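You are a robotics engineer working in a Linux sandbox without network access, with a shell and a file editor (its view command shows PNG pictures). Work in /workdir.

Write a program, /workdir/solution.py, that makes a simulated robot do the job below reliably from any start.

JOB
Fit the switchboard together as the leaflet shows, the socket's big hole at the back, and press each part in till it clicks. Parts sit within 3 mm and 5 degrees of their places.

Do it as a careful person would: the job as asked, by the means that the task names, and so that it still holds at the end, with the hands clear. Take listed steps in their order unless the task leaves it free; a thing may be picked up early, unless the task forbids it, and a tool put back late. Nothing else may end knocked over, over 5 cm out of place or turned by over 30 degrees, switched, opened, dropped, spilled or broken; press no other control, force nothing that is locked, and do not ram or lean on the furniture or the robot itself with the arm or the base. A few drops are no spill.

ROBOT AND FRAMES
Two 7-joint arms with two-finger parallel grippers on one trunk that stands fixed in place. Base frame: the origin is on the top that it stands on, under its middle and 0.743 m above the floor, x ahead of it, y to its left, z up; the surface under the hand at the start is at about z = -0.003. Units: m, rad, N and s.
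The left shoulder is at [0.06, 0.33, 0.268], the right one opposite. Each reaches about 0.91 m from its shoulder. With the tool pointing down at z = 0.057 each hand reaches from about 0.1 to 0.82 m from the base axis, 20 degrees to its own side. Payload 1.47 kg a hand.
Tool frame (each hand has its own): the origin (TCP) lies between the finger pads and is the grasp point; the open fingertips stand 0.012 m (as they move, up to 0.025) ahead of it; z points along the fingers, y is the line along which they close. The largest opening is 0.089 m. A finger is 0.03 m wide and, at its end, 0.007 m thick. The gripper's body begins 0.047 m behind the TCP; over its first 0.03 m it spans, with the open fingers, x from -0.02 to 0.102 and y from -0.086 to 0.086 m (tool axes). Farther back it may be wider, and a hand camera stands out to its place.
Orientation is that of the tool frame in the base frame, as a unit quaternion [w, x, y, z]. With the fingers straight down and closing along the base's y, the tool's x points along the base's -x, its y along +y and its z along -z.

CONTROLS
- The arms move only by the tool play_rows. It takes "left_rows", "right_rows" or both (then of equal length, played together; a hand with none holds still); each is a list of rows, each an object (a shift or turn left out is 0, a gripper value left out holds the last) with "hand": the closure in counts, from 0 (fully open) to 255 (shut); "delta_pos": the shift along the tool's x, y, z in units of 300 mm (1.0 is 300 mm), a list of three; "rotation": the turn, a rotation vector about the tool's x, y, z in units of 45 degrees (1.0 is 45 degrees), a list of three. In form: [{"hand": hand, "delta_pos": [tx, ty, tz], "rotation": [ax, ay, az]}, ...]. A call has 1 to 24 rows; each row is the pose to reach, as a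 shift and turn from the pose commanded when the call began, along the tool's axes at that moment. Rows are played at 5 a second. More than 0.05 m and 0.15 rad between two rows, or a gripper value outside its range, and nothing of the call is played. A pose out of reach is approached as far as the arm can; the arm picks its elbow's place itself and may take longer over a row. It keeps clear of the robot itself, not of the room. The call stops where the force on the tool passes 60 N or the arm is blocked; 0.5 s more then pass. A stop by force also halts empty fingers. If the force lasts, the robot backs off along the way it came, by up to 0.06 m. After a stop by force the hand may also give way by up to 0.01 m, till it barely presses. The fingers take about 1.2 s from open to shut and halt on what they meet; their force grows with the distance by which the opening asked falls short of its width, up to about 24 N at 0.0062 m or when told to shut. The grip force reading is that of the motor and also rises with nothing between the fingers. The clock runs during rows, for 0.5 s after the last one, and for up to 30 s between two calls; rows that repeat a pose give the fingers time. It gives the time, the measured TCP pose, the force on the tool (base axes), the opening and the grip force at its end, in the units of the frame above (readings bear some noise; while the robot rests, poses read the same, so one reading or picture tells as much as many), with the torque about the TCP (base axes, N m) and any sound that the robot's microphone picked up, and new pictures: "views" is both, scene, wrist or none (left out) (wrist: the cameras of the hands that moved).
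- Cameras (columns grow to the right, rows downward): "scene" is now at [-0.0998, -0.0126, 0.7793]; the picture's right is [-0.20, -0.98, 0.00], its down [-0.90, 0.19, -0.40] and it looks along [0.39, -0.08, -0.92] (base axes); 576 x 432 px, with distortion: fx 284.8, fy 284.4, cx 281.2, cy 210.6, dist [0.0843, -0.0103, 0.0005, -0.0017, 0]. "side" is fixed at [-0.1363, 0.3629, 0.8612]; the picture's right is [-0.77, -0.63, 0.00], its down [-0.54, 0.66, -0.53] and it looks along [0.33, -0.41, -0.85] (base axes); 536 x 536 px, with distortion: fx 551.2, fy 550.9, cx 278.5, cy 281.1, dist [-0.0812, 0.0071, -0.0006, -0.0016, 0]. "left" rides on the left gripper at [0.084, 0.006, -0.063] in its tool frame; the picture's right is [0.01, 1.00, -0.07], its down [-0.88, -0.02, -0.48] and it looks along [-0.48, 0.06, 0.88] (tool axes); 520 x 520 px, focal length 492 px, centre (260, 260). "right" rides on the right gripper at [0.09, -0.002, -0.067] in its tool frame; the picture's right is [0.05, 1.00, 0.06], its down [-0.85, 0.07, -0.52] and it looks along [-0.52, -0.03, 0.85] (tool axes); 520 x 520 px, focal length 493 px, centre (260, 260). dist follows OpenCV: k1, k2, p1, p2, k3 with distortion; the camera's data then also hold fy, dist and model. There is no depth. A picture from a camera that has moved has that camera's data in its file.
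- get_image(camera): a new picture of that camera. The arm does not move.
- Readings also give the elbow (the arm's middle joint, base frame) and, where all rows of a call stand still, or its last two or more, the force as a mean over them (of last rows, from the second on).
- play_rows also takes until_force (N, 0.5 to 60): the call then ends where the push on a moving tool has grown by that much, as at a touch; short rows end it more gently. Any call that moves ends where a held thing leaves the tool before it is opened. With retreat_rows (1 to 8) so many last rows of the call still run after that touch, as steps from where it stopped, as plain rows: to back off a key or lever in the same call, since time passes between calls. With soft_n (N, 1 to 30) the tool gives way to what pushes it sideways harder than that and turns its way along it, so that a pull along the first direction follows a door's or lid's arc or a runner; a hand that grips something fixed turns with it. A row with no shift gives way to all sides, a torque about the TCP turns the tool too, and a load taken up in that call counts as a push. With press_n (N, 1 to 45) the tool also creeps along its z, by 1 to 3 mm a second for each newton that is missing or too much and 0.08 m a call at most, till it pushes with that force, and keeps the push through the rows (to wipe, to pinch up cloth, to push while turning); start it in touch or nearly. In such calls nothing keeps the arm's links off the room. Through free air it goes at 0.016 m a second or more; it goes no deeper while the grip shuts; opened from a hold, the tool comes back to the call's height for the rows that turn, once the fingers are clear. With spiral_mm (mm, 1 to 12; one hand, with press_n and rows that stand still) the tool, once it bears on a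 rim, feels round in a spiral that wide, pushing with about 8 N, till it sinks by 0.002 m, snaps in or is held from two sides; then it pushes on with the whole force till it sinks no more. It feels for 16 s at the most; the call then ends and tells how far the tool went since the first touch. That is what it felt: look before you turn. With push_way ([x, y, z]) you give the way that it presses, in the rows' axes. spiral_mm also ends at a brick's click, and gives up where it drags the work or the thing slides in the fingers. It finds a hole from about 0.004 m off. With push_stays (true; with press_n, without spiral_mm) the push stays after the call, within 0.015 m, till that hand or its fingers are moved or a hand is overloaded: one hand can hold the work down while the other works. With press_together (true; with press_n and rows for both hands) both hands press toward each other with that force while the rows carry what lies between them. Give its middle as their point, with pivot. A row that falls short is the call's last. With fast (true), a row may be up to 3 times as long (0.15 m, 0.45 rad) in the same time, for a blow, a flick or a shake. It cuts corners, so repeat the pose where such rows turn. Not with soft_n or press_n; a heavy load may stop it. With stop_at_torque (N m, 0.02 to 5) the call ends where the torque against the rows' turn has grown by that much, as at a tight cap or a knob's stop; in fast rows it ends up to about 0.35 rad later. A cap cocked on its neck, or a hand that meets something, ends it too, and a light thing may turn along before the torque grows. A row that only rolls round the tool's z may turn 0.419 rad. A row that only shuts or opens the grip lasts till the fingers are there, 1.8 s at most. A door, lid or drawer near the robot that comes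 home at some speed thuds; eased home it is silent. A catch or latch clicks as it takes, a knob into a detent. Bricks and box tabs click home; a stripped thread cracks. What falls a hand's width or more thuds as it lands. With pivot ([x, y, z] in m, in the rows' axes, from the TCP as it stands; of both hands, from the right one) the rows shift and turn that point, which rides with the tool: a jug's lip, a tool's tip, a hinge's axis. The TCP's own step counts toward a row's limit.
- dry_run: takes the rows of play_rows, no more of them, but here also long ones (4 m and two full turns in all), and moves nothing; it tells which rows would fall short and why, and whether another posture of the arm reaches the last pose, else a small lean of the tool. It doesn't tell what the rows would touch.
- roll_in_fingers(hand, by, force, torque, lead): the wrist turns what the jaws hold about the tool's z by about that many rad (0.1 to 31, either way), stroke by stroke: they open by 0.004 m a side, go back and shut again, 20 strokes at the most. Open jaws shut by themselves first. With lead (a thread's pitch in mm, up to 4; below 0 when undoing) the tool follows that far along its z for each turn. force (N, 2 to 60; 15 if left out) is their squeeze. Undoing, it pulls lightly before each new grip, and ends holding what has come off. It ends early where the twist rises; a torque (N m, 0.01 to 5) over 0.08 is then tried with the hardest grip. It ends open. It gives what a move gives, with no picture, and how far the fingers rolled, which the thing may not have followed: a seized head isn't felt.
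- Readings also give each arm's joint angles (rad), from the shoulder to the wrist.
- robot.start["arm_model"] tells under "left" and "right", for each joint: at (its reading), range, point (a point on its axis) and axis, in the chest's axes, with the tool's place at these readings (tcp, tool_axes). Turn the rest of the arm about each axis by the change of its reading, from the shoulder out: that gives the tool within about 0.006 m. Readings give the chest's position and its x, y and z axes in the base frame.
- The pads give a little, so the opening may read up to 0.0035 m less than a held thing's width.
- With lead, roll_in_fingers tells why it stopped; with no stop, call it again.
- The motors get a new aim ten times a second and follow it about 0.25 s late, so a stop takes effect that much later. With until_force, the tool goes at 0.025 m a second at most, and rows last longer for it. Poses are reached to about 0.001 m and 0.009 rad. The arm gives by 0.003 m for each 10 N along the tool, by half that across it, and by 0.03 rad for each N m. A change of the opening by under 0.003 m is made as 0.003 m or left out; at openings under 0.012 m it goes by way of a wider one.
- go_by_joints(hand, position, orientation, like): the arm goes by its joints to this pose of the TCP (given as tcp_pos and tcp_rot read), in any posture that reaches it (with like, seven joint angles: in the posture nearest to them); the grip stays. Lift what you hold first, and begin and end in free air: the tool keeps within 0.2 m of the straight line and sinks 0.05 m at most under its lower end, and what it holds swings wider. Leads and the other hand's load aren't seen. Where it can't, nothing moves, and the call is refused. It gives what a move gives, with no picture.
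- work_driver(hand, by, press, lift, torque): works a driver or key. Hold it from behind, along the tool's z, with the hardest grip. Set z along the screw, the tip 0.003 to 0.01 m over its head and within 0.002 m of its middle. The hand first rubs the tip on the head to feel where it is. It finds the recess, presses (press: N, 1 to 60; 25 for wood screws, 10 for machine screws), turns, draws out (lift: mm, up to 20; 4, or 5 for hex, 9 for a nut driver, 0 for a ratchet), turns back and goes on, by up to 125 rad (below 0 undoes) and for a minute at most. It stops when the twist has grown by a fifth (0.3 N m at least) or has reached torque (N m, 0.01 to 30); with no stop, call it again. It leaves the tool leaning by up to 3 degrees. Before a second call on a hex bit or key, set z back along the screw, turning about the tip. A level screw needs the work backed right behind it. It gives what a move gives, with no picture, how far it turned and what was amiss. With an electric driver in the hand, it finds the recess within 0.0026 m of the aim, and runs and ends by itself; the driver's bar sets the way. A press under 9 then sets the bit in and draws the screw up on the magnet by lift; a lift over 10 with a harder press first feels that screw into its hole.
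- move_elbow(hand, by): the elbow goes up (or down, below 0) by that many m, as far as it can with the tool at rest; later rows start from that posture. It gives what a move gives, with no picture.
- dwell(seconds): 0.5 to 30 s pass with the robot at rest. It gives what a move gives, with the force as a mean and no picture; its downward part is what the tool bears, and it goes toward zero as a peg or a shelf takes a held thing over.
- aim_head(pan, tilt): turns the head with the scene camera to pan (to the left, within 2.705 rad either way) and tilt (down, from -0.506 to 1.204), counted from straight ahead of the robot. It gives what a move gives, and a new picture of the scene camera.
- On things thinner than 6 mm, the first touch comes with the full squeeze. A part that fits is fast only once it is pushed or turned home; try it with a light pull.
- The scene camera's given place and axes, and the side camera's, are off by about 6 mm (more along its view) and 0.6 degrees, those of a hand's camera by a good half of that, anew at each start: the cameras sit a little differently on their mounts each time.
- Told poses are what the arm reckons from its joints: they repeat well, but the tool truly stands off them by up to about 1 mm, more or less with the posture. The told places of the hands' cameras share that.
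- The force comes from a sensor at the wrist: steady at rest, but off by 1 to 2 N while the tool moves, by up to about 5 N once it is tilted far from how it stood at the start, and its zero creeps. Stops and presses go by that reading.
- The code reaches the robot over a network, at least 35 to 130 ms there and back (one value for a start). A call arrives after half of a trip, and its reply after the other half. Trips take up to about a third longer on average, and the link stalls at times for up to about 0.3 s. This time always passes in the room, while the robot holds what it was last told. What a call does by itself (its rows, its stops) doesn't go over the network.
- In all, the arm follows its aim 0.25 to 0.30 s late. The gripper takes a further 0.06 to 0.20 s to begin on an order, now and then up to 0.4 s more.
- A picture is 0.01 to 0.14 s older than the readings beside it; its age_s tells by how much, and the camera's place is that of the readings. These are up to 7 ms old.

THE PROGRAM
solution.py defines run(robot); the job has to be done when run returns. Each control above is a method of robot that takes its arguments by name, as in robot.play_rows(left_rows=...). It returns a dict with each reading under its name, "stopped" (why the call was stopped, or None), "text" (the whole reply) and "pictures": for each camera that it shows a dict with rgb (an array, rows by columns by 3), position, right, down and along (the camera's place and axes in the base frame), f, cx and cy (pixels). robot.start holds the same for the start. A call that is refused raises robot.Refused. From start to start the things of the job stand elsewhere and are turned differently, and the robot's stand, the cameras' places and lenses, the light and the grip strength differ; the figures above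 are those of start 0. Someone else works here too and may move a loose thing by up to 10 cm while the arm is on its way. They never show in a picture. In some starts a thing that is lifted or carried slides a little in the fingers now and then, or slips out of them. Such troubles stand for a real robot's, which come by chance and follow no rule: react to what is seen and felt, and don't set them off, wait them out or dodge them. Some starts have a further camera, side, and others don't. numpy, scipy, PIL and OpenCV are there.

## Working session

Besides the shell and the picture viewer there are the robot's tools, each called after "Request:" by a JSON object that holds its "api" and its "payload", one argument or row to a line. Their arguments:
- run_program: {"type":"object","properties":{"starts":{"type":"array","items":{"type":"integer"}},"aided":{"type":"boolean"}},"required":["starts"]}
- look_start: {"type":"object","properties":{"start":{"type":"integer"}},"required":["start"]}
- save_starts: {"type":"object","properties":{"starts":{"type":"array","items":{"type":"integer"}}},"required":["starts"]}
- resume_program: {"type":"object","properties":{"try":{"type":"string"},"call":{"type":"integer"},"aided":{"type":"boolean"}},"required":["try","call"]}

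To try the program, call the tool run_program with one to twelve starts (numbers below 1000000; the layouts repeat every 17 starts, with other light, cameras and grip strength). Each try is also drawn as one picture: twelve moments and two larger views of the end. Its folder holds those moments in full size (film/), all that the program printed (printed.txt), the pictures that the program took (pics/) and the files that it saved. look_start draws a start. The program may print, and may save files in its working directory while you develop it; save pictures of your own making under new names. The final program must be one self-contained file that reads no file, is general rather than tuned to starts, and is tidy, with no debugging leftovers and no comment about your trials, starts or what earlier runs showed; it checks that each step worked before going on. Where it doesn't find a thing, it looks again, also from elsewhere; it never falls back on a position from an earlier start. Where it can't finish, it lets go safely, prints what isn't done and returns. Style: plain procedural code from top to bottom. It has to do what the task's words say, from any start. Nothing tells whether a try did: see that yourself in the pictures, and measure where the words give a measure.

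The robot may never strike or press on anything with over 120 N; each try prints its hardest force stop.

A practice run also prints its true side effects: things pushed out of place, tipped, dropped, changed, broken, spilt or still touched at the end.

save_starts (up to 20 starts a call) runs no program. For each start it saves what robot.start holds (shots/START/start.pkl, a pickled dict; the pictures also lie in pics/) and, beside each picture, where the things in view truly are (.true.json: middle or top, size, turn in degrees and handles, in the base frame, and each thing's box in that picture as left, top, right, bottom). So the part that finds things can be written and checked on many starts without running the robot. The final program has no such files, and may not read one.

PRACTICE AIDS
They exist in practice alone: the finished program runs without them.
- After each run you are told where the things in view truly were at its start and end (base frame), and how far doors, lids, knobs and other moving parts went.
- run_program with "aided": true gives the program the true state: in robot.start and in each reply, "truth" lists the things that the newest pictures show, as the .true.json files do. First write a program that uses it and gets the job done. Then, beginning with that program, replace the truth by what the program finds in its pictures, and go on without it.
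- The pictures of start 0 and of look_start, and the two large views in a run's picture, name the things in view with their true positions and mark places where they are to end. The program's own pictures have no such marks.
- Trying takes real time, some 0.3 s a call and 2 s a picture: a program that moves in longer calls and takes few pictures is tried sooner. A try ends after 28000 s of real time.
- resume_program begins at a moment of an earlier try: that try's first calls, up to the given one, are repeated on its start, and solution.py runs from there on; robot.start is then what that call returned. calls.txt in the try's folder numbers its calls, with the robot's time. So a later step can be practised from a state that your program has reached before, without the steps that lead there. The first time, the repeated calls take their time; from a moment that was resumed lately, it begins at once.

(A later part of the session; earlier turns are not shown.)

```bash
cd /workdir && cat src/k_plan.py && cat src/d_body.py
```

```text
# ---------------------------------------------------------------- choosing grips

LEAN_STEP = np.radians(82.75 / 6)
LEAN_LIMITS = (-0.52, 1.0)
HOVER = 0.05

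# Let go at one of these tilts, from so many mm up, a part falls onto its side or its foot.
TIPPINGS = {"cover": [], "knob": [(-2.05 * Y, 3), (-0.49 * Y, 3)]} | dict.fromkeys(CAPS, [(-1.93 * Y, 0)])

# The ways to pinch a part: the turn of the closing line from its y, then in mm its width there and
# the bounds for the fingertips' corners: across, lowest and highest.
NARROW_PINCHES = [(0, 40, 9, 12, 30), (np.pi / 2, 22.7, 17.5, 12, 30)]
PINCHES = {"socket": [(0, 40, 20.5, 14, 28), (np.pi / 2, 46.4, 17.5, 14, 28)],
           "switch": NARROW_PINCHES, "pilot light": NARROW_PINCHES, "dimmer": NARROW_PINCHES,
           "cover": [(0, 56, 90, 1.8, 7.2)], "knob": [(0, 18, 30, 2, 13)]}


def grips_for(kind):
    """Tool poses in the part's frame, from all round each closing line, with a roomy and a tight opening."""
    grips, scale = [], world["scale"]
    angles = [0] if kind == "cover" else np.arange(14) * LEAN_STEP
    shifts = [0, 0.035, 0.055, 0.075] if kind == "cover" else [0]
    for (turn, *sizes), side, angle, shift in itertools.product(PINCHES[kind], (0, np.pi), angles, shifts):
        width, across, lowest, highest = np.array(sizes) * MM * scale
        sine, cosine = abs(np.sin(angle)), np.cos(angle)
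        tip = [shift + max(FINGER_HALF_WIDTH * abs(cosine) - across, -0.02 * sine), 0,
               lowest + FINGER_HALF_WIDTH * sine if cosine > -0.4 else highest - FINGER_HALF_WIDTH * sine]
        if kind == "knob" and angle > 1:
            tip = (lowest + highest) / 2 * Z - 1.5 * MM * np.array([sine, 0, cosine])
        plane = frame(turn=(turn + side) * Z)
        for hand, yaw, (play, cost) in itertools.product(HANDS, (0, np.pi), ((0.02, 0), (0.009, 1))):
            tips = plane @ frame(tip, angle * Y) @ tool_down((0, 0, 0), yaw)
            grips.append({"hand": hand, "tool": tips @ frame(-tip_reach(width) * Z), "width": width,
                          "opening": width + play, "toward": plane[:3, 0],
                          "corners": carry(tips, [FINGER_HALF_WIDTH * X, -FINGER_HALF_WIDTH * X]),
                          "cost": cost + 30 * shift + 0.5 * (cosine < -0.4)})
    return grips


def lean_cost(part, pose, grip, seated):
    """How awkward a grip is on the part in this pose, obstacles aside."""
    tool = pose @ grip["tool"]
    lean = np.arctan2(tool[2, 0], -tool[2, 2])
    if abs(tool[2, 1]) > 0.1 or not LEAN_LIMITS[0] < lean < LEAN_LIMITS[1]:
        return np.inf
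    if carry(pose, grip["corners"])[:, 2].min() < world["table"] + MM:
        return np.inf
    if seated and PINCHES[part["kind"]] is NARROW_PINCHES:
        if pose[:3, :3] @ grip["toward"] @ world["board"]["pose"][:3, 0] < 0.5:
            return np.inf
    return 1 + grip["cost"] + (1.5 if seated else 0.4) * lean ** 2


def takes_only(part, tool, width):
    """Whether the fingers can shut on a part without catching any other."""
    fingers = placed(tool[None], hand_balls("left", width - 0.004)[1])
    return is_over_seat(part) or box_gaps(fingers, part_boxes([part]))[0] > 0


def working_poses(tool, upright=True):
    """The pose from which the tool comes, straight above or partly back along the fingers, and the pose itself."""
    return [shifted(tool, HOVER * (Z if upright else 0.5 * (Z - tool[:3, 2]))), tool]


def free_spots(part, seat):
    """Roomy places on the table for setting a part down, each with its cost."""
    grid = np.array(list(itertools.product(np.arange(0.05, 0.6, 0.02), np.arange(-0.8, 0.8, 0.02), [0.02], [0])))
    grid[:, 2] += world["table"]
    overhang = max(part_box(part)[1][0] - 0.04, 0)
    from_parts = box_gaps(grid[:, None], part_boxes([part])) - overhang
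    from_rest = np.minimum(room_gaps(grid[:, None]), box_gaps(grid[:, None], STAND_BOXES) - 0.04) - overhang
    detour = sum(np.linalg.norm(grid[:, :2] - pose[:2, 3], axis=1) for pose in (part["pose"], seat))
    costs = np.where((from_parts > 0.05) & (from_rest > 0.06),
                     detour + 8 * (0.14 - from_rest).clip(0, None) + 10 * (0.08 - from_parts).clip(0, None), np.inf)
    spots = []
    while len(spots) < 7 and costs.min() < np.inf:
        spots.append((grid[costs.argmin(), :2], costs.min()))
        costs[np.linalg.norm(grid[:, :2] - spots[-1][0], axis=1) < 0.09] = np.inf
    return spots


def next_move(part, seat):
    """The first move of the best chain of pick-ups and set-downs that ends at the seat, or None.

    Places and grips are the nodes of a graph; an edge is weighed exactly once a best chain uses it."""
    kind, grips = part["kind"], grips_for(part["kind"])
    tilts = [(tilt, 0, 0) for tilt in RESTS[kind]] + [(tilt, rise, 2) for tilt, rise in TIPPINGS[kind]]
    starts = [(pose, 0) for pose in alike(kind, part["pose"])]
    stages = [(shifted(resting(kind, spot, yaw, tilt), rise * MM * Z), cost / 2 + extra)
              for spot, cost in free_spots(part, seat) for yaw in COMPASS for tilt, rise, extra in tilts]
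    goals = [(pose, 0) for pose in alike(kind, seat)]
    if is_toppled_socket(part):
        goals = [(pose, cost) for pose, cost in stages if pose[2, 2] > 0.9]
    places, ends = starts + goals + stages, range(len(starts), len(starts + goals))
    seated = [apart(pose, seat)[0] < 0.03 for pose, _ in places]
    known = np.array([[cost + lean_cost(part, pose, grip, seated[p]) for grip in grips]
                      for p, (pose, cost) in enumerate(places)])
    costs, postures = known + 0.6, {}
    while goals:
        rows, columns = np.nonzero(costs < np.inf)
        graph = csr_matrix((costs[rows, columns], (rows, columns + len(places))), (sum(costs.shape),) * 2)
        lengths, before, _ = dijkstra(graph, False, ends, True, min_only=True)
        chain = [lengths[:len(starts)].argmin()]
        if lengths[chain[0]] == np.inf:
            break
        while chain[-1] not in ends:
            chain.append(before[chain[-1]])
        edges = [(min(pair), max(pair) - len(places)) for pair in zip(chain, chain[1:])]
        fresh = [edge for edge in edges if edge not in postures]
        if not fresh:
            return {"grip": grips[edges[0][1]], "from": places[chain[0]][0], "to": places[chain[2]][0],
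                    "seats": seated[chain[2]], "posture": postures[edges[0]]}
        p, g = min(fresh)
        tool, touching = places[p][0] @ grips[g]["tool"], [part] + assembly() * int(seated[p])
        cost, postures[p, g] = reach(grips[g]["hand"], working_poses(tool, seated[p]), grips[g]["opening"], touching)
        costs[p, g] = known[p, g] + cost if p >= len(starts) or takes_only(part, tool, grips[g]["width"]) else np.inf
    return None


def assembly():
    return [world["board"]] + [part for part in world["parts"] if part.get("fitted")]


def seat_of(part):
    return world["board"]["pose"] @ frame(part["seat"] * MM * world["scale"])


# ---------------------------------------------------------------- what is known of the world

world = {}


def begin(robot):
    start = robot.start
    world.clear()
    world.update(robot=robot, now=dict(start), table=-0.004, scale=1.0, parts=[], walls=[], leaflet=None,
                 room=None, heights=np.full(ROOM_CELLS[:2], TALLEST), views=[], clicks=0, barred=[], bumps=[],
                 random=np.random.default_rng(0), aim={}, mount={}, warmths={}, held=dict.fromkeys(HANDS),
                 fix={camera: np.eye(4) for camera in HANDS + ("scene",)})
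    world["size doubt"] = 0.05
    for hand in HANDS:
        world["aim"][hand] = tool_pose(hand)
        world["mount"][hand] = inverse(tool_pose(hand)) @ told_pose(start["pictures"][hand])


def tool_pose(hand):
    now = world["now"]
    return frame(now[hand + "_tcp_pos"], Rotation.from_quat(np.roll(now[hand + "_tcp_rot"], -1)).as_rotvec())


def told_pose(picture):
    axes = np.c_[picture["right"], picture["down"], picture["along"]]
    return frame(picture["position"], Rotation.from_matrix(axes).as_rotvec())


def posture_now(hand):
    return np.array(world["now"][hand + "_joint angles"])


def gap_now(hand):
    return world["now"][hand + "_finger_gap"]


def push_now(hand):
    return world["now"][hand + "_ft_force"][2]


# ---------------------------------------------------------------- the robot's bulk
# Balls (x, y, z, radius), written in mm in the links' frames.

def beads(*stops, step=40.0):
    """Balls strung along a path."""
    stops = np.array(stops, float)
    runs = [np.linspace(a, b, int(np.linalg.norm(b[:3] - a[:3]) / step) + 1, endpoint=False)
            for a, b in zip(stops, stops[1:])]
    return np.vstack(runs + [stops[-1:]]) * MM


FULL_GAP = 0.0888
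FINGER_HALF_WIDTH = 0.015
LINK_BALLS = [
    beads((0, 0, -230, 50), (0, 0, -10, 52), (0, 30, 0, 52)),
    beads((0, 74, -10, 52), (0, 74, 120, 52), (0, 0, 110, 50), (0, 0, 190, 46)),
    beads((0, 0, -70, 45), (52, 18, 0, 50)),
    beads((0, -50, 0, 48), (-77, -48, 40, 48), (-77, -40, 90, 46), (-77, 0, 75, 48), (-77, 0, 170, 46)),
    beads((0, 0, -150, 44), (0, -48, -95, 40), (0, -48, -5, 42)),
    beads((0, 14, 0, 46), (-76, 8, 0, 48), (-76, 0, 40, 42), (-76, 0, 78, 42)),
]
GRIPPER_BALLS = np.vstack([beads((0, side * 16, -130, 36), (0, side * 24, -70, 30), step=25) for side in (-1, 1)]
                          + [beads((-37, 0, -100, 27)), beads((45, 0, -115, 12), (70, 0, -97, 12), step=20)])
MAST_BALLS = np.vstack([beads((0, 0, 15, 54), (0, 0, 60, 40)), beads((-7, 0, 115, 21), (-165, 0, 720, 21), step=25),
                        beads((-150, 0, 800, 100))])
COLUMN_BALLS = np.vstack([beads((60, side * 330, 38, 50), (60, side * 330, 258, 52)) for side in (-1, 1)])
STAND_BOXES = [(frame([-0.018, 0, 0.1]), np.array([0.094, 0.028, 0.012]))] + [
    (frame([0.05, side * 0.33, 0]), np.array([0.085, 0.07, 0.008])) for side in (-1, 1)]
PARKED = np.array([1.8, -0.3, 0.0, 0.9, 0.0, -0.6, 0.0])
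ROOM_CORNER, ROOM_CELL, ROOM_CELLS = np.array([-0.5, -1.15, 0.0]), 0.01, (145, 230, 45)
TALLEST = 0.29


def tip_reach(gap):
    """How far the fingertips stand ahead of the TCP."""
    return np.interp(gap, [0, 0.02, 0.04, 0.06, 0.075, FULL_GAP], [0.0243, 0.0252, 0.024, 0.021, 0.0172, 0.012])


def hand_balls(hand, gap):
    """The gripper with its camera and knuckles, and apart from them its fingers."""
    half, tip = gap / 2 / MM, tip_reach(gap) / MM
    knuckle = (np.interp(half, [0, 20, 44], [41, 61, 78]), np.interp(half, [0, 20, 44], [-38, -47, -66]))
    bulk = [GRIPPER_BALLS, np.r_[carry(world["mount"][hand], -0.013 * Z), 0.02]]
    fingers = []
    for side in (-1, 1):
        bulk.append(beads((0, side * 45, -80, 10), (0, side * knuckle[0], knuckle[1], 11),
                          (0, side * (half + 11), tip - 46, 13), step=14))
        for x in (-1, 0, 1):
            fingers += [beads((11.5 * x, side * (half + 3.5), tip - 3.5, 4), (9 * x, side * (half + 7), tip - 14, 7),
                              (9 * x, side * (half + 8), tip - 40, 8), step=12)]
    return np.vstack(bulk), np.vstack(fingers)


def placed(poses, balls):
    """Balls carried along by each of the poses."""
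    centres = balls[:, :3] @ poses[:, :3, :3].transpose(0, 2, 1) + poses[:, None, :3, 3]
    return np.concatenate([centres, np.broadcast_to(balls[:, 3:], centres.shape[:2] + (1,))], 2)


def arm_balls(hand, postures):
    return [placed(MIRROR[hand] @ poses, balls) for poses, balls in zip(link_frames(postures), LINK_BALLS)]


def ball_gaps(balls, others):
    a, b = balls[..., :3], others[..., :3]
    squares = (a ** 2).sum(-1)[..., None] + (b ** 2).sum(-1)[..., None, :] - 2 * a @ np.swapaxes(b, -1, -2)
    return (np.sqrt(np.abs(squares)) - balls[..., 3:] - others[..., None, :, 3]).min((1, 2))


def box_gaps(balls, boxes):
    gaps = np.ones(len(balls))
    for pose, half in boxes:
        outside = np.abs((balls[..., :3] - pose[:3, 3]) @ pose[:3, :3]) - half
        gaps = np.minimum(gaps, (np.linalg.norm(outside.clip(0, None), axis=2) - balls[..., 3]).min(1))
    return gaps


def room_gaps(balls):
    """The distance to the walls, the leaflet and whatever else stands about."""
    centres, leaflet = balls[..., :3], world["leaflet"]
    gaps = centres[..., 2] - TALLEST
    if world["room"] is not None:
        cells = np.moveaxis((centres - ROOM_CORNER) / ROOM_CELL, -1, 0)
        gaps = np.maximum(gaps, ndimage.map_coordinates(world["room"], cells, order=1, mode="nearest"))
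    for normal, offset in world["walls"]:
        gaps = np.minimum(gaps, offset - centres[..., :2] @ normal)
    for bump in world["bumps"]:
        gaps = np.minimum(gaps, np.linalg.norm(centres - bump, axis=2) - 0.12)
    if leaflet:
        tent = SHAPES["leaflet"]["solids"][0]
        beyond = carry(inverse(leaflet["pose"]), centres) @ tent["normals"].T - tent["offsets"] * leaflet["scale"]
        gaps = np.minimum(gaps, beyond.max(2) - 0.003)
    return (gaps - balls[..., 3]).min(1)


def size_of(part):
    return part.get("scale", world["scale"])


def part_box(part):
    corners = SHAPES[part["kind"]]["corners"] * size_of(part)
    return part["pose"] @ frame((corners.min(0) + corners.max(0)) / 2), np.ptp(corners, axis=0) / 2


def others_than(parts):
    """The other parts whose places are known and that no hand holds."""
    skipped = [id(part) for part in parts] + [id(held["part"]) for held in world["held"].values() if held]
    return [part for part in world["parts"] if part["pose"] is not None and id(part) not in skipped]


def part_boxes(apart_from=()):
    return [part_box(part) for part in others_than(apart_from)]


def hand_clearance(hand, poses, gap, touching=()):
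    """The room to spare round the hand at these tool poses; the fingers may touch the parts named."""
    bulk, fingers = (placed(poses, balls) for balls in hand_balls(hand, gap))
    from_bulk, from_fingers = (np.min([box_gaps(balls, part_boxes(touching) + STAND_BOXES), room_gaps(balls),
                                       ball_gaps(balls, MAST_BALLS)], axis=0) for balls in (bulk, fingers))
    over_table = (bulk[..., 2] - bulk[..., 3]).min(1) - world["table"]
    return np.min([over_table - 0.006, from_bulk - 0.004, 3 * from_fingers,
                   ball_gaps(bulk, COLUMN_BALLS) - 0.02, ball_gaps(fingers, COLUMN_BALLS) - 0.031], axis=0)


def arm_clearance(hand, postures, gap, other_posture):
    """The room to spare round the arm in these postures, and between the hand and the arms."""
    links, other = arm_balls(hand, postures), [link[0] for link in arm_balls(OTHER[hand], other_posture)]
    bulk, fingers = (placed(tool_poses(hand, postures), balls) for balls in hand_balls(hand, gap))
    moving, outer = np.hstack(links[1:]), np.hstack(links[4:] + [bulk])
    whole = np.hstack([moving, bulk, fingers])
    return np.min([(moving[..., 2] - moving[..., 3]).min(1) - world["table"] - 0.05,
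                   room_gaps(np.hstack(links[2:])) - 0.015, box_gaps(moving, STAND_BOXES[:1]) - 0.01,
                   ball_gaps(moving, MAST_BALLS) - 0.01,
                   ball_gaps(whole, np.vstack(other[:2])) - 0.015, ball_gaps(whole, np.vstack(other[2:])) - 0.06,
                   ball_gaps(outer, np.hstack(links[:2])) - 0.015, ball_gaps(fingers, links[1]) - 0.015,
                   ball_gaps(bulk, np.hstack(links[2:5])) - 0.01], axis=0)
```

```bash
cd /workdir && cat src/a_head.py src/c_shapes.py src/e_motion.py
```

```text
"""Fit the switchboard together: socket, two switches, pilot light, dimmer, cover plate, knob."""
import functools
import itertools

import cv2
import numpy as np
from scipy import ndimage
from scipy.sparse import csr_matrix
from scipy.sparse.csgraph import dijkstra
from scipy.spatial.distance import cdist
from scipy.spatial.transform import Rotation

HANDS = ("left", "right")
OTHER = {"left": "right", "right": "left"}
X, Y, Z = np.eye(3)
MM = 0.001


# ---------------------------------------------------------------- frames

def unit(v):
    return v / np.maximum(np.linalg.norm(v, axis=-1, keepdims=True), 1e-12)


def frame(position=(0, 0, 0), turn=(0, 0, 0)):
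    """The 4 x 4 pose with this position and rotation vector."""
    pose = np.eye(4)
    pose[:3, :3] = cv2.Rodrigues(np.array(turn, float))[0]
    pose[:3, 3] = position
    return pose


def inverse(pose):
    out = np.eye(4)
    out[:3, :3] = pose[:3, :3].T
    out[:3, 3] = -pose[:3, :3].T @ pose[:3, 3]
    return out


def carry(pose, points):
    """Points given in a pose's own frame, in the frame that the pose is given in."""
    return np.asarray(points) @ pose[:3, :3].T + pose[:3, 3]


def shifted(pose, shift):
    return frame(shift) @ pose


def turn_of(pose):
    return Rotation.from_matrix(pose[:3, :3]).as_rotvec()


def heading(v):
    return np.arctan2(v[1], v[0])


def apart(a, b):
    """The distance and the angle between two poses."""
    step = inverse(a) @ b
    return np.linalg.norm(step[:3, 3]), np.linalg.norm(turn_of(step))


def between(a, b, share):
    step = inverse(a) @ b
    return a @ frame(share * step[:3, 3], share * turn_of(step))


def tool_down(position, yaw, lean=0.0):
    """Fingers down, the camera's side toward yaw; a positive lean raises the camera's side."""
    return frame(position, yaw * Z) @ frame(turn=np.pi * X) @ frame(turn=lean * Y)


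# ---------------------------------------------------------------- shapes
# A shape is made of convex solids; a solid of the stuff "hole" is cut out of the others.

def loft(rings, stuff, smooth=False):
    """A convex solid through rings of corners that are stacked along z."""
    rings = np.array(rings, float) * MM
    levels, count = rings.shape[:2]
    faces = [np.array([rings[i, k], rings[i, (k + 1) % count], rings[i + 1, (k + 1) % count], rings[i + 1, k]])
             for i in range(levels - 1) for k in range(count)] + [rings[0, ::-1], rings[-1]]
    normals = unit(np.array([np.cross(f[1] - f[0], f[2] - f[1]) for f in faces]))
    edges = []
    for i, k in itertools.product(range(levels), range(count)):
        below = (i - 1) * count + k if i else -2
        above = i * count + k if i < levels - 1 else -1
        edges.append((rings[i, k], rings[i, (k + 1) % count], normals[below], normals[above], 0 < i < levels - 1))
        if i < levels - 1:
            edges.append((rings[i, k], rings[i + 1, k], normals[above], normals[i * count + (k - 1) % count], smooth))
    return {"stuff": stuff, "corners": rings.reshape(-1, 3), "faces": faces, "edges": edges, "normals": normals,
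            "offsets": np.array([n @ f[0] for n, f in zip(normals, faces)])}


def oblong(length, width, z, x=0.0, y=0.0):
    return [[x + i * length / 2, y + j * width / 2, z] for i, j in ((-1, -1), (1, -1), (1, 1), (-1, 1))]


def block(length, width, low, high, stuff, x=0.0, y=0.0):
    return loft([oblong(length, width, z, x, y) for z in (low, high)], stuff)


def drum(levels, stuff, x=0.0, y=0.0):
    angles = np.linspace(0, 2 * np.pi, 24, endpoint=False)
    return loft([[[x + r * np.cos(a), y + r * np.sin(a), z] for a in angles] for r, z in levels], stuff, True)


def shape_of(solids, step=1.5 * MM):
    """Solids with points along their edges."""
    rows = []
    for solid in solids:
        for a, b, first, second, faint in solid["edges"]:
            count = max(1, round(np.linalg.norm(b - a) / step))
            rows += [(a + (b - a) * (k + 0.5) / count, unit(b - a), first, second, faint) for k in range(count)]
    shape = dict(zip(("points", "tangents", "first", "second", "faint"), map(np.array, zip(*rows))))
    shape["solids"] = solids
    shape["corners"] = np.vstack([s["corners"] for s in solids if s["stuff"] != "hole"])
    return shape


def passage(solid, starts, ends):
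    """Where each line enters and leaves a solid, as shares of the way from its start to its end."""
    room = solid["offsets"] - starts @ solid["normals"].T
    rate = (ends - starts) @ solid["normals"].T
    rate = np.where(np.abs(rate) < 1e-12, 1e-12, rate)
    share = room / rate
    return np.where(rate < 0, share, 0).max(1).clip(0, None), np.where(rate > 0, share, 1).min(1).clip(None, 1)


def hidden(solids, points, eye):
    """Which points the solids hide from the eye."""
    share = np.zeros(len(points))
    for solid in solids:
        enter, leave = passage(solid, points, eye)
        share += (leave - enter).clip(0, None) * (-1 if solid["stuff"] == "hole" else 1)
    return share * np.linalg.norm(eye - points, axis=1) > 0.2 * MM


# The parts in mm at their nominal size, each standing on its origin. The board's x runs from the
# wide bay to the dimmer's, so its y points away from the label FRONT, to where the big hole belongs.

PITCH, BOARD_TOP, BAY_FLOOR, CAP_FOOT, CAP_TOP = 23.5, 32.0, 9.7, 20.0, 30.0
BAYS = PITCH * np.array([-2, -0.5, 0.5, 1.5, 2.5])
BAY_BY_BAY = [frame(k * PITCH * MM * X) for k in range(-2, 3)]
SOCKET_HOLES = [(3.6, 0.0, 11.0), (2.6, -9.5, -8.0), (2.6, 9.5, -8.0)]


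def module(width, stuff, fittings):
    body = width - 4.3
    rings = [oblong(body - 3, 31.1, 0), oblong(body, 34.1, 3.1), oblong(body, 34.1, CAP_FOOT)]
    return shape_of([block(width, 40, CAP_FOOT, CAP_TOP, stuff), loft(rings, "dark")] + fittings)


SHAPES = {
    "board": shape_of([block(190, 56, 0, BOARD_TOP, "grey")]
                      + [block(width, 35.1, BAY_FLOOR, BOARD_TOP, "hole", x)
                         for x, width in zip(BAYS, [43.2] + [19.7] * 4)]
                      + [block(140, 4.2, BAY_FLOOR - 1, BAY_FLOOR + 0.05, "copper", y=y) for y in (-9, 9)], 3 * MM),
    "socket": module(46.4, "white", [drum([(r, CAP_TOP - 1), (r, CAP_TOP + 0.05)], "dark", x, y)
                                     for r, x, y in SOCKET_HOLES]),
    "switch": module(22.7, "white", [block(17.1, 33.4, CAP_TOP, 32, "white")]),
    "pilot light": module(22.7, "red", [block(13.9, 24.3, CAP_TOP, 31.5, "red")]),
    "dimmer": module(22.7, "blue", [drum([(3, CAP_TOP), (3, 37.3), (2, 38.5)], "steel")]),
    "cover": shape_of([block(190, 56, 0, 9, "brown"), block(142.6, 41.9, 0, 9, "hole")], 3 * MM),
    "knob": shape_of([drum([(9, 0), (9, 15)], "dark")]),
    "leaflet": shape_of([loft([oblong(420, 192.6, 0), oblong(420, 1, 265.4, y=45)], "paper")], 8 * MM),
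}

CAPS = {"socket": "white", "switch": "white", "pilot light": "red", "dimmer": "blue"}

# The tilts at which each part can rest on the table: upright, on its side, on its end, upside down.
MODULE_RESTS = [0 * Z, -1.444 * Y, 1.398 * X, np.pi * X]
RESTS = {"board": [0 * Z], "cover": [0 * Z], "knob": [0 * Z, -np.pi / 2 * Y],
         "socket": MODULE_RESTS, "switch": MODULE_RESTS, "pilot light": MODULE_RESTS, "dimmer": MODULE_RESTS[:3]}

# The leaflet's steps: each part with its seat in the board's frame.
STEPS = [(kind, np.array([x, 0, BOARD_TOP - CAP_FOOT]))
         for kind, x in zip(("socket", "switch", "switch", "pilot light", "dimmer"), BAYS)]
STEPS += [("cover", BOARD_TOP * Z), ("knob", np.array([BAYS[-1], 0, BOARD_TOP + CAP_TOP - CAP_FOOT]))]


# ---------------------------------------------------------------- moving

def holds(hand):
    held = world["held"][hand]
    return bool(held) and abs(gap_now(hand) - held["grip"]["width"]) < 0.006


def call(control, **arguments):
    """Use one of the robot's controls, and keep up with its readings, the clicks and what the hands carry."""
    reply = getattr(world["robot"], control)(**arguments)
    carrying = [hand for hand in HANDS if holds(hand)]
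    world["now"].update(reply)
    world["clicks"] += any(sound in str(reply.get("heard")) for sound in ("snap", "click"))
    for hand in carrying:
        world["held"][hand]["part"]["pose"] = tool_pose(hand) @ world["held"][hand]["in_hand"]
    return reply


def tightness(clearance):
    return np.where(clearance < 0, np.inf, (1 - clearance / 0.025).clip(0, None) ** 2)


def strain(postures):
    """Least for an elbow that stands high, with all joints well inside their ranges."""
    spare = np.minimum(postures - JOINT_LOW, JOINT_HIGH - postures)
    upper = link_frames(postures)[2]
    return (3 * upper[:, 2, 1] ** 2 + (postures ** 2) @ [0.02, 0.15, 0.15, 0, 0.12, 0, 0.01]
            + ((1 - spare / 0.3).clip(0, None) ** 2).sum(1))


def is_barred(hand, pose):
    """Whether the robot has declined to go to a pose like this one."""
    return any(one == hand and np.less(apart(pose, other), (0.012, 0.15)).all() for one, other in world["barred"])


def reach(hand, poses, gap, touching=()):
    """The cost of passing through these nearby poses, and the best posture for the first; inf if there is none."""
    cost = tightness(hand_clearance(hand, np.array(poses), gap, touching).min())
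    if cost == np.inf or any(is_barred(hand, pose) for pose in poses):
        return np.inf, None
    first = postures_for(hand, poses[0])
    order = np.argsort(strain(first))
    first = first[np.r_[order[:20:2], order[20:120:10]]]
    costs, postures = np.full(len(first), cost), first
    for pose in poses:
        options = postures_for(hand, pose)
        if not len(options):
            return np.inf, None
        steps = np.abs(postures[:, None] - options).max(2)
        postures = options[steps.argmin(1)]
        costs += np.where(steps.min(1) < 0.6, 0, np.inf)
        costs += (strain(postures) + tightness(arm_clearance(hand, postures, gap, PARKED))) / len(poses)
    return costs.min(), first[costs.argmin()]


def travel_clearance(hand, postures):
    poses, gap, held = tool_poses(hand, postures), gap_now(hand), world["held"][hand]
    bulk, lowest = hand_balls(hand, gap)
    if held:
        points = carry(held["in_hand"], SHAPES[held["part"]["kind"]]["points"][::8] * world["scale"])
        lowest = np.vstack([lowest, np.c_[points, np.full(len(points), 2 * MM)]])
    bulk, lowest = placed(poses, bulk), placed(poses, lowest)
    other_load = [part_box(load["part"]) for load in [world["held"][OTHER[hand]]] if load]
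    return np.min([hand_clearance(hand, poses, gap), arm_clearance(hand, postures, gap, posture_now(OTHER[hand])),
                   lowest[..., 2].min(1) - world["table"] - 0.035, room_gaps(lowest), ball_gaps(lowest, MAST_BALLS),
                   box_gaps(lowest, part_boxes() + STAND_BOXES),
                   box_gaps(np.hstack([bulk, lowest]), other_load) - 0.04], axis=0)


def leg_is_clear(hand, start, end):
    """Whether the straight way in joint space is free; near its ends it may be as tight as they are."""
    length = np.abs(end - start).max()
    along = np.linspace(0, 1, int(length / 0.04) + 2)
    clearance = travel_clearance(hand, start + along[:, None] * (end - start))
    needed = np.minimum(clearance[0] + 0.02 * length * along, clearance[-1] + 0.02 * length * (1 - along))
    return (clearance >= np.minimum(needed - 0.003, 0.012)).all()


def waypoints(hand, ends, scatter):
    """Free postures that a way between two postures might pass through."""
    stops = []
    for end in ends:
        for rise in (0.06, 0.13, 0.2, 0.3):
            options = postures_for(hand, shifted(tool_poses(hand, end)[0], rise * Z))
            stops += sorted(options, key=lambda option: np.abs(option - end).sum())[:1]
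    for share in (0, 0.5, 1):
        middle = ends[0] + share * (ends[1] - ends[0])
        bearing = heading(link_frames(middle)[4][0, :3, 3] - SHOULDER)
        for lean, bend in ((-0.2, 2.55), (-0.35, 2.45), (-0.45, 2.1), (-0.4, 1.7)):
            stops.append([bearing, lean, 0, bend, 0, np.pi - lean - bend, middle[6]])
    stops = np.array(stops)
    extra = stops[world["random"].integers(len(stops), size=scatter)] + world["random"].normal(0, 0.3, (scatter, 7))
    stops = np.vstack([stops, extra]).clip(JOINT_LOW + 0.1, JOINT_HIGH - 0.1)
    return stops[travel_clearance(hand, stops) > 0.008]


def find_way(hand, goal, scatter):
    """The shortest chain of free legs from the present posture to the goal, or None."""
    ends = np.array([posture_now(hand), goal])
    nodes = np.vstack([ends, waypoints(hand, ends, scatter)])
    places = tool_poses(hand, nodes)[:, :3, 3]
    lengths = (0.2 + np.abs(nodes[:, None] - nodes).max(2) + 4 * np.linalg.norm(places[:, None] - places, axis=2))
    checked = set()
    for _ in range(150):
        before = dijkstra(lengths, indices=1, return_predecessors=True)[1]
        if before[0] < 0:
            return None
        chain = [0]
        while chain[-1] != 1:
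            chain.append(before[chain[-1]])
        for a, b in zip(chain, chain[1:]):
            if (a, b) not in checked and not leg_is_clear(hand, nodes[a], nodes[b]):
                lengths[a, b] = lengths[b, a] = 0
                break
            checked.add((a, b))
        else:
            return nodes[chain]
    return None


def note_bump(hand, path):
    """From now on, keep away from whatever has stopped the tool on this path."""
    place = tool_pose(hand)[:3, 3]
    onward = unit(np.gradient(path, axis=0))[np.linalg.norm(path - place, axis=1).argmin()]
    world["bumps"].append(place + 0.1 * onward)


def go_leg(hand, start, end):
    """Go straight in joint space, in halves where the tool would swing wide or the move is refused."""
    poses = tool_poses(hand, np.linspace(start, end, 15))
    path, middle = poses[:, :3, 3], (start + end) / 2
    strays = np.linalg.norm(path - np.linspace(path[0], path[-1], 15), axis=1).max() > 0.15
    if not strays and path[:, 2].min() > path[[0, -1], 2].min() - 0.03:
        try:
            reply = call("go_by_joints", hand=hand, position=path[-1].tolist(), like=end.tolist(),
                         orientation=np.roll(Rotation.from_matrix(poses[-1, :3, :3]).as_quat(), 1).tolist())
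            world["aim"][hand] = poses[-1]
            if "passed its limit" in (reply["stopped"] or ""):
                note_bump(hand, path)
            return not reply["stopped"] and np.abs(posture_now(hand) - end).max() < 0.35
        except world["robot"].Refused:
            if np.abs(end - start).max() < 0.4:
                return False
    return go_leg(hand, start, middle) and go_leg(hand, middle, end)


def travel(hand, goal):
    """Bring the arm into a posture by a free way; tells whether the tool got there."""
    pose = tool_poses(hand, goal)[0]
    for scatter in (0, 25, 60):
        way = find_way(hand, goal, scatter)
        if way is not None and all(np.linalg.norm(pose[:3, 3] - bump) > 0.12 for bump in world["bumps"]):
            all(go_leg(hand, a, b) for a, b in zip(way, way[1:]))
            distance, angle = apart(tool_pose(hand), pose)
            if distance < 0.005 and angle < 0.03:
                return True
    return False


def park(hand):
    """Stand the arm upright over its foot, out of the other one's way."""
    return np.abs(posture_now(hand) - PARKED).max() < 0.5 or travel(hand, PARKED)


def slide(hand, pose, step=0.02, still=0, **options):
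    """Move the tool along a straight line."""
    distance, angle = apart(world["aim"][hand], tool_pose(hand))
    start = world["aim"][hand] if push_now(hand) > 10 or (distance < 0.002 and angle < 0.02) else tool_pose(hand)
    distance, angle = apart(start, pose)
    count = min(int(max(distance / step, angle / 0.1)) + 1, 24 - still)
    change = inverse(start) @ pose
    rows = [{"delta_pos": (share * change[:3, 3] / 0.3).tolist(),
             "rotation": (share * turn_of(change) / (np.pi / 4)).tolist()}
            for share in np.minimum(np.arange(1, count + still + 1) / count, 1)]
    reply = call("play_rows", **{hand + "_rows": rows}, **options)
    world["aim"][hand] = tool_pose(hand) if reply["stopped"] else pose
    if "out of reach" in reply["text"] and apart(tool_pose(hand), pose)[0] > 0.004:
        world["barred"].append((hand, pose))
    return reply


def set_gap(hand, gap):
    closure = int(np.clip(round(255 * (1 - gap / FULL_GAP)), 0, 255))
    return call("play_rows", **{hand + "_rows": [{"hand": closure}] * 2})


def work_at(hand, posture, gap):
    """Bring the arm into a posture with the other one out of its way, and an empty hand to this opening."""
    change = 0 if world["held"][hand] else gap - gap_now(hand)
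    if change < -0.002:
        set_gap(hand, gap)
    arrived = park(OTHER[hand]) and travel(hand, posture)
    if not arrived:
        world["barred"].append((hand, tool_poses(hand, posture)[0]))
    elif change > 0.002:
        set_gap(hand, gap)
    return arrived


def approach(options, gap, touching=()):
    """Go to the first pose of the easiest option (hand, poses) and tell which that is; None if none can be reached."""
    rated = []
    for hand, poses in options:
        cost, posture = reach(hand, poses, gap, touching)
        if cost < np.inf:
            swing = np.abs(posture - posture_now(hand)).max() + np.abs(PARKED - posture_now(OTHER[hand])).max()
            rated.append((cost + 0.2 * swing, posture, (hand, poses)))
    for _, posture, option in sorted(rated, key=lambda one: one[0])[:3]:
        if work_at(option[0], posture, gap):
            return option
    return None


def withdraw(hand, pose):
    """Move the tool away from the work, going on after a stop."""
    return any(not slide(hand, pose, 0.012)["stopped"] for _ in range(3))


def stand_up(hand):
    """Park the arm from where it starts without reaching any farther out, since the walls aren't known yet."""
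    withdraw(hand, shifted(tool_pose(hand), max(0.38 - tool_pose(hand)[2, 3], 0) * Z))
    start = posture_now(hand)
    stops = start * [1, 0.3, 1, 0, 0, 0, 1] + [[0, 0, 0, 0.7, 0, wrist, 0] for wrist in (1.7, -0.6)]
    before, after = (heading(pose[:3, 3] - SHOULDER) for pose in link_frames([start, stops[0]])[-1])
    stops[:, 0] += before - after
    for stop in stops:
        travel(hand, stop)
    park(hand)


def lower(hand, pose, force=5, step=0.003):
    """Go slowly to a pose, or till that force is met; tells how far above the pose the tool ends."""
    slide(hand, pose, step, until_force=force)
    return tool_pose(hand)[2, 3] - pose[2, 3]


def bear_down(hand, pose, force):
    """Push straight down with that force, keeping over a pose; tells how far above the pose the tool ends.

    Under such a load the arm gives upward and away from its shoulder, so the aim leads the other way."""
    place = tool_pose(hand)[:3, 3]
    out, astray = (place - [carry(MIRROR[hand], SHOULDER), pose[:3, 3]]) * [1, 1, 0]
    give = MM * (0.32 * unit(out) + (0.3 + 1.3 * out @ out) * Z)
    slide(hand, shifted(world["aim"][hand], (push_now(hand) - force) * give - astray), 1.5 * MM, still=2)
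    return tool_pose(hand)[2, 3] - pose[2, 3]
```

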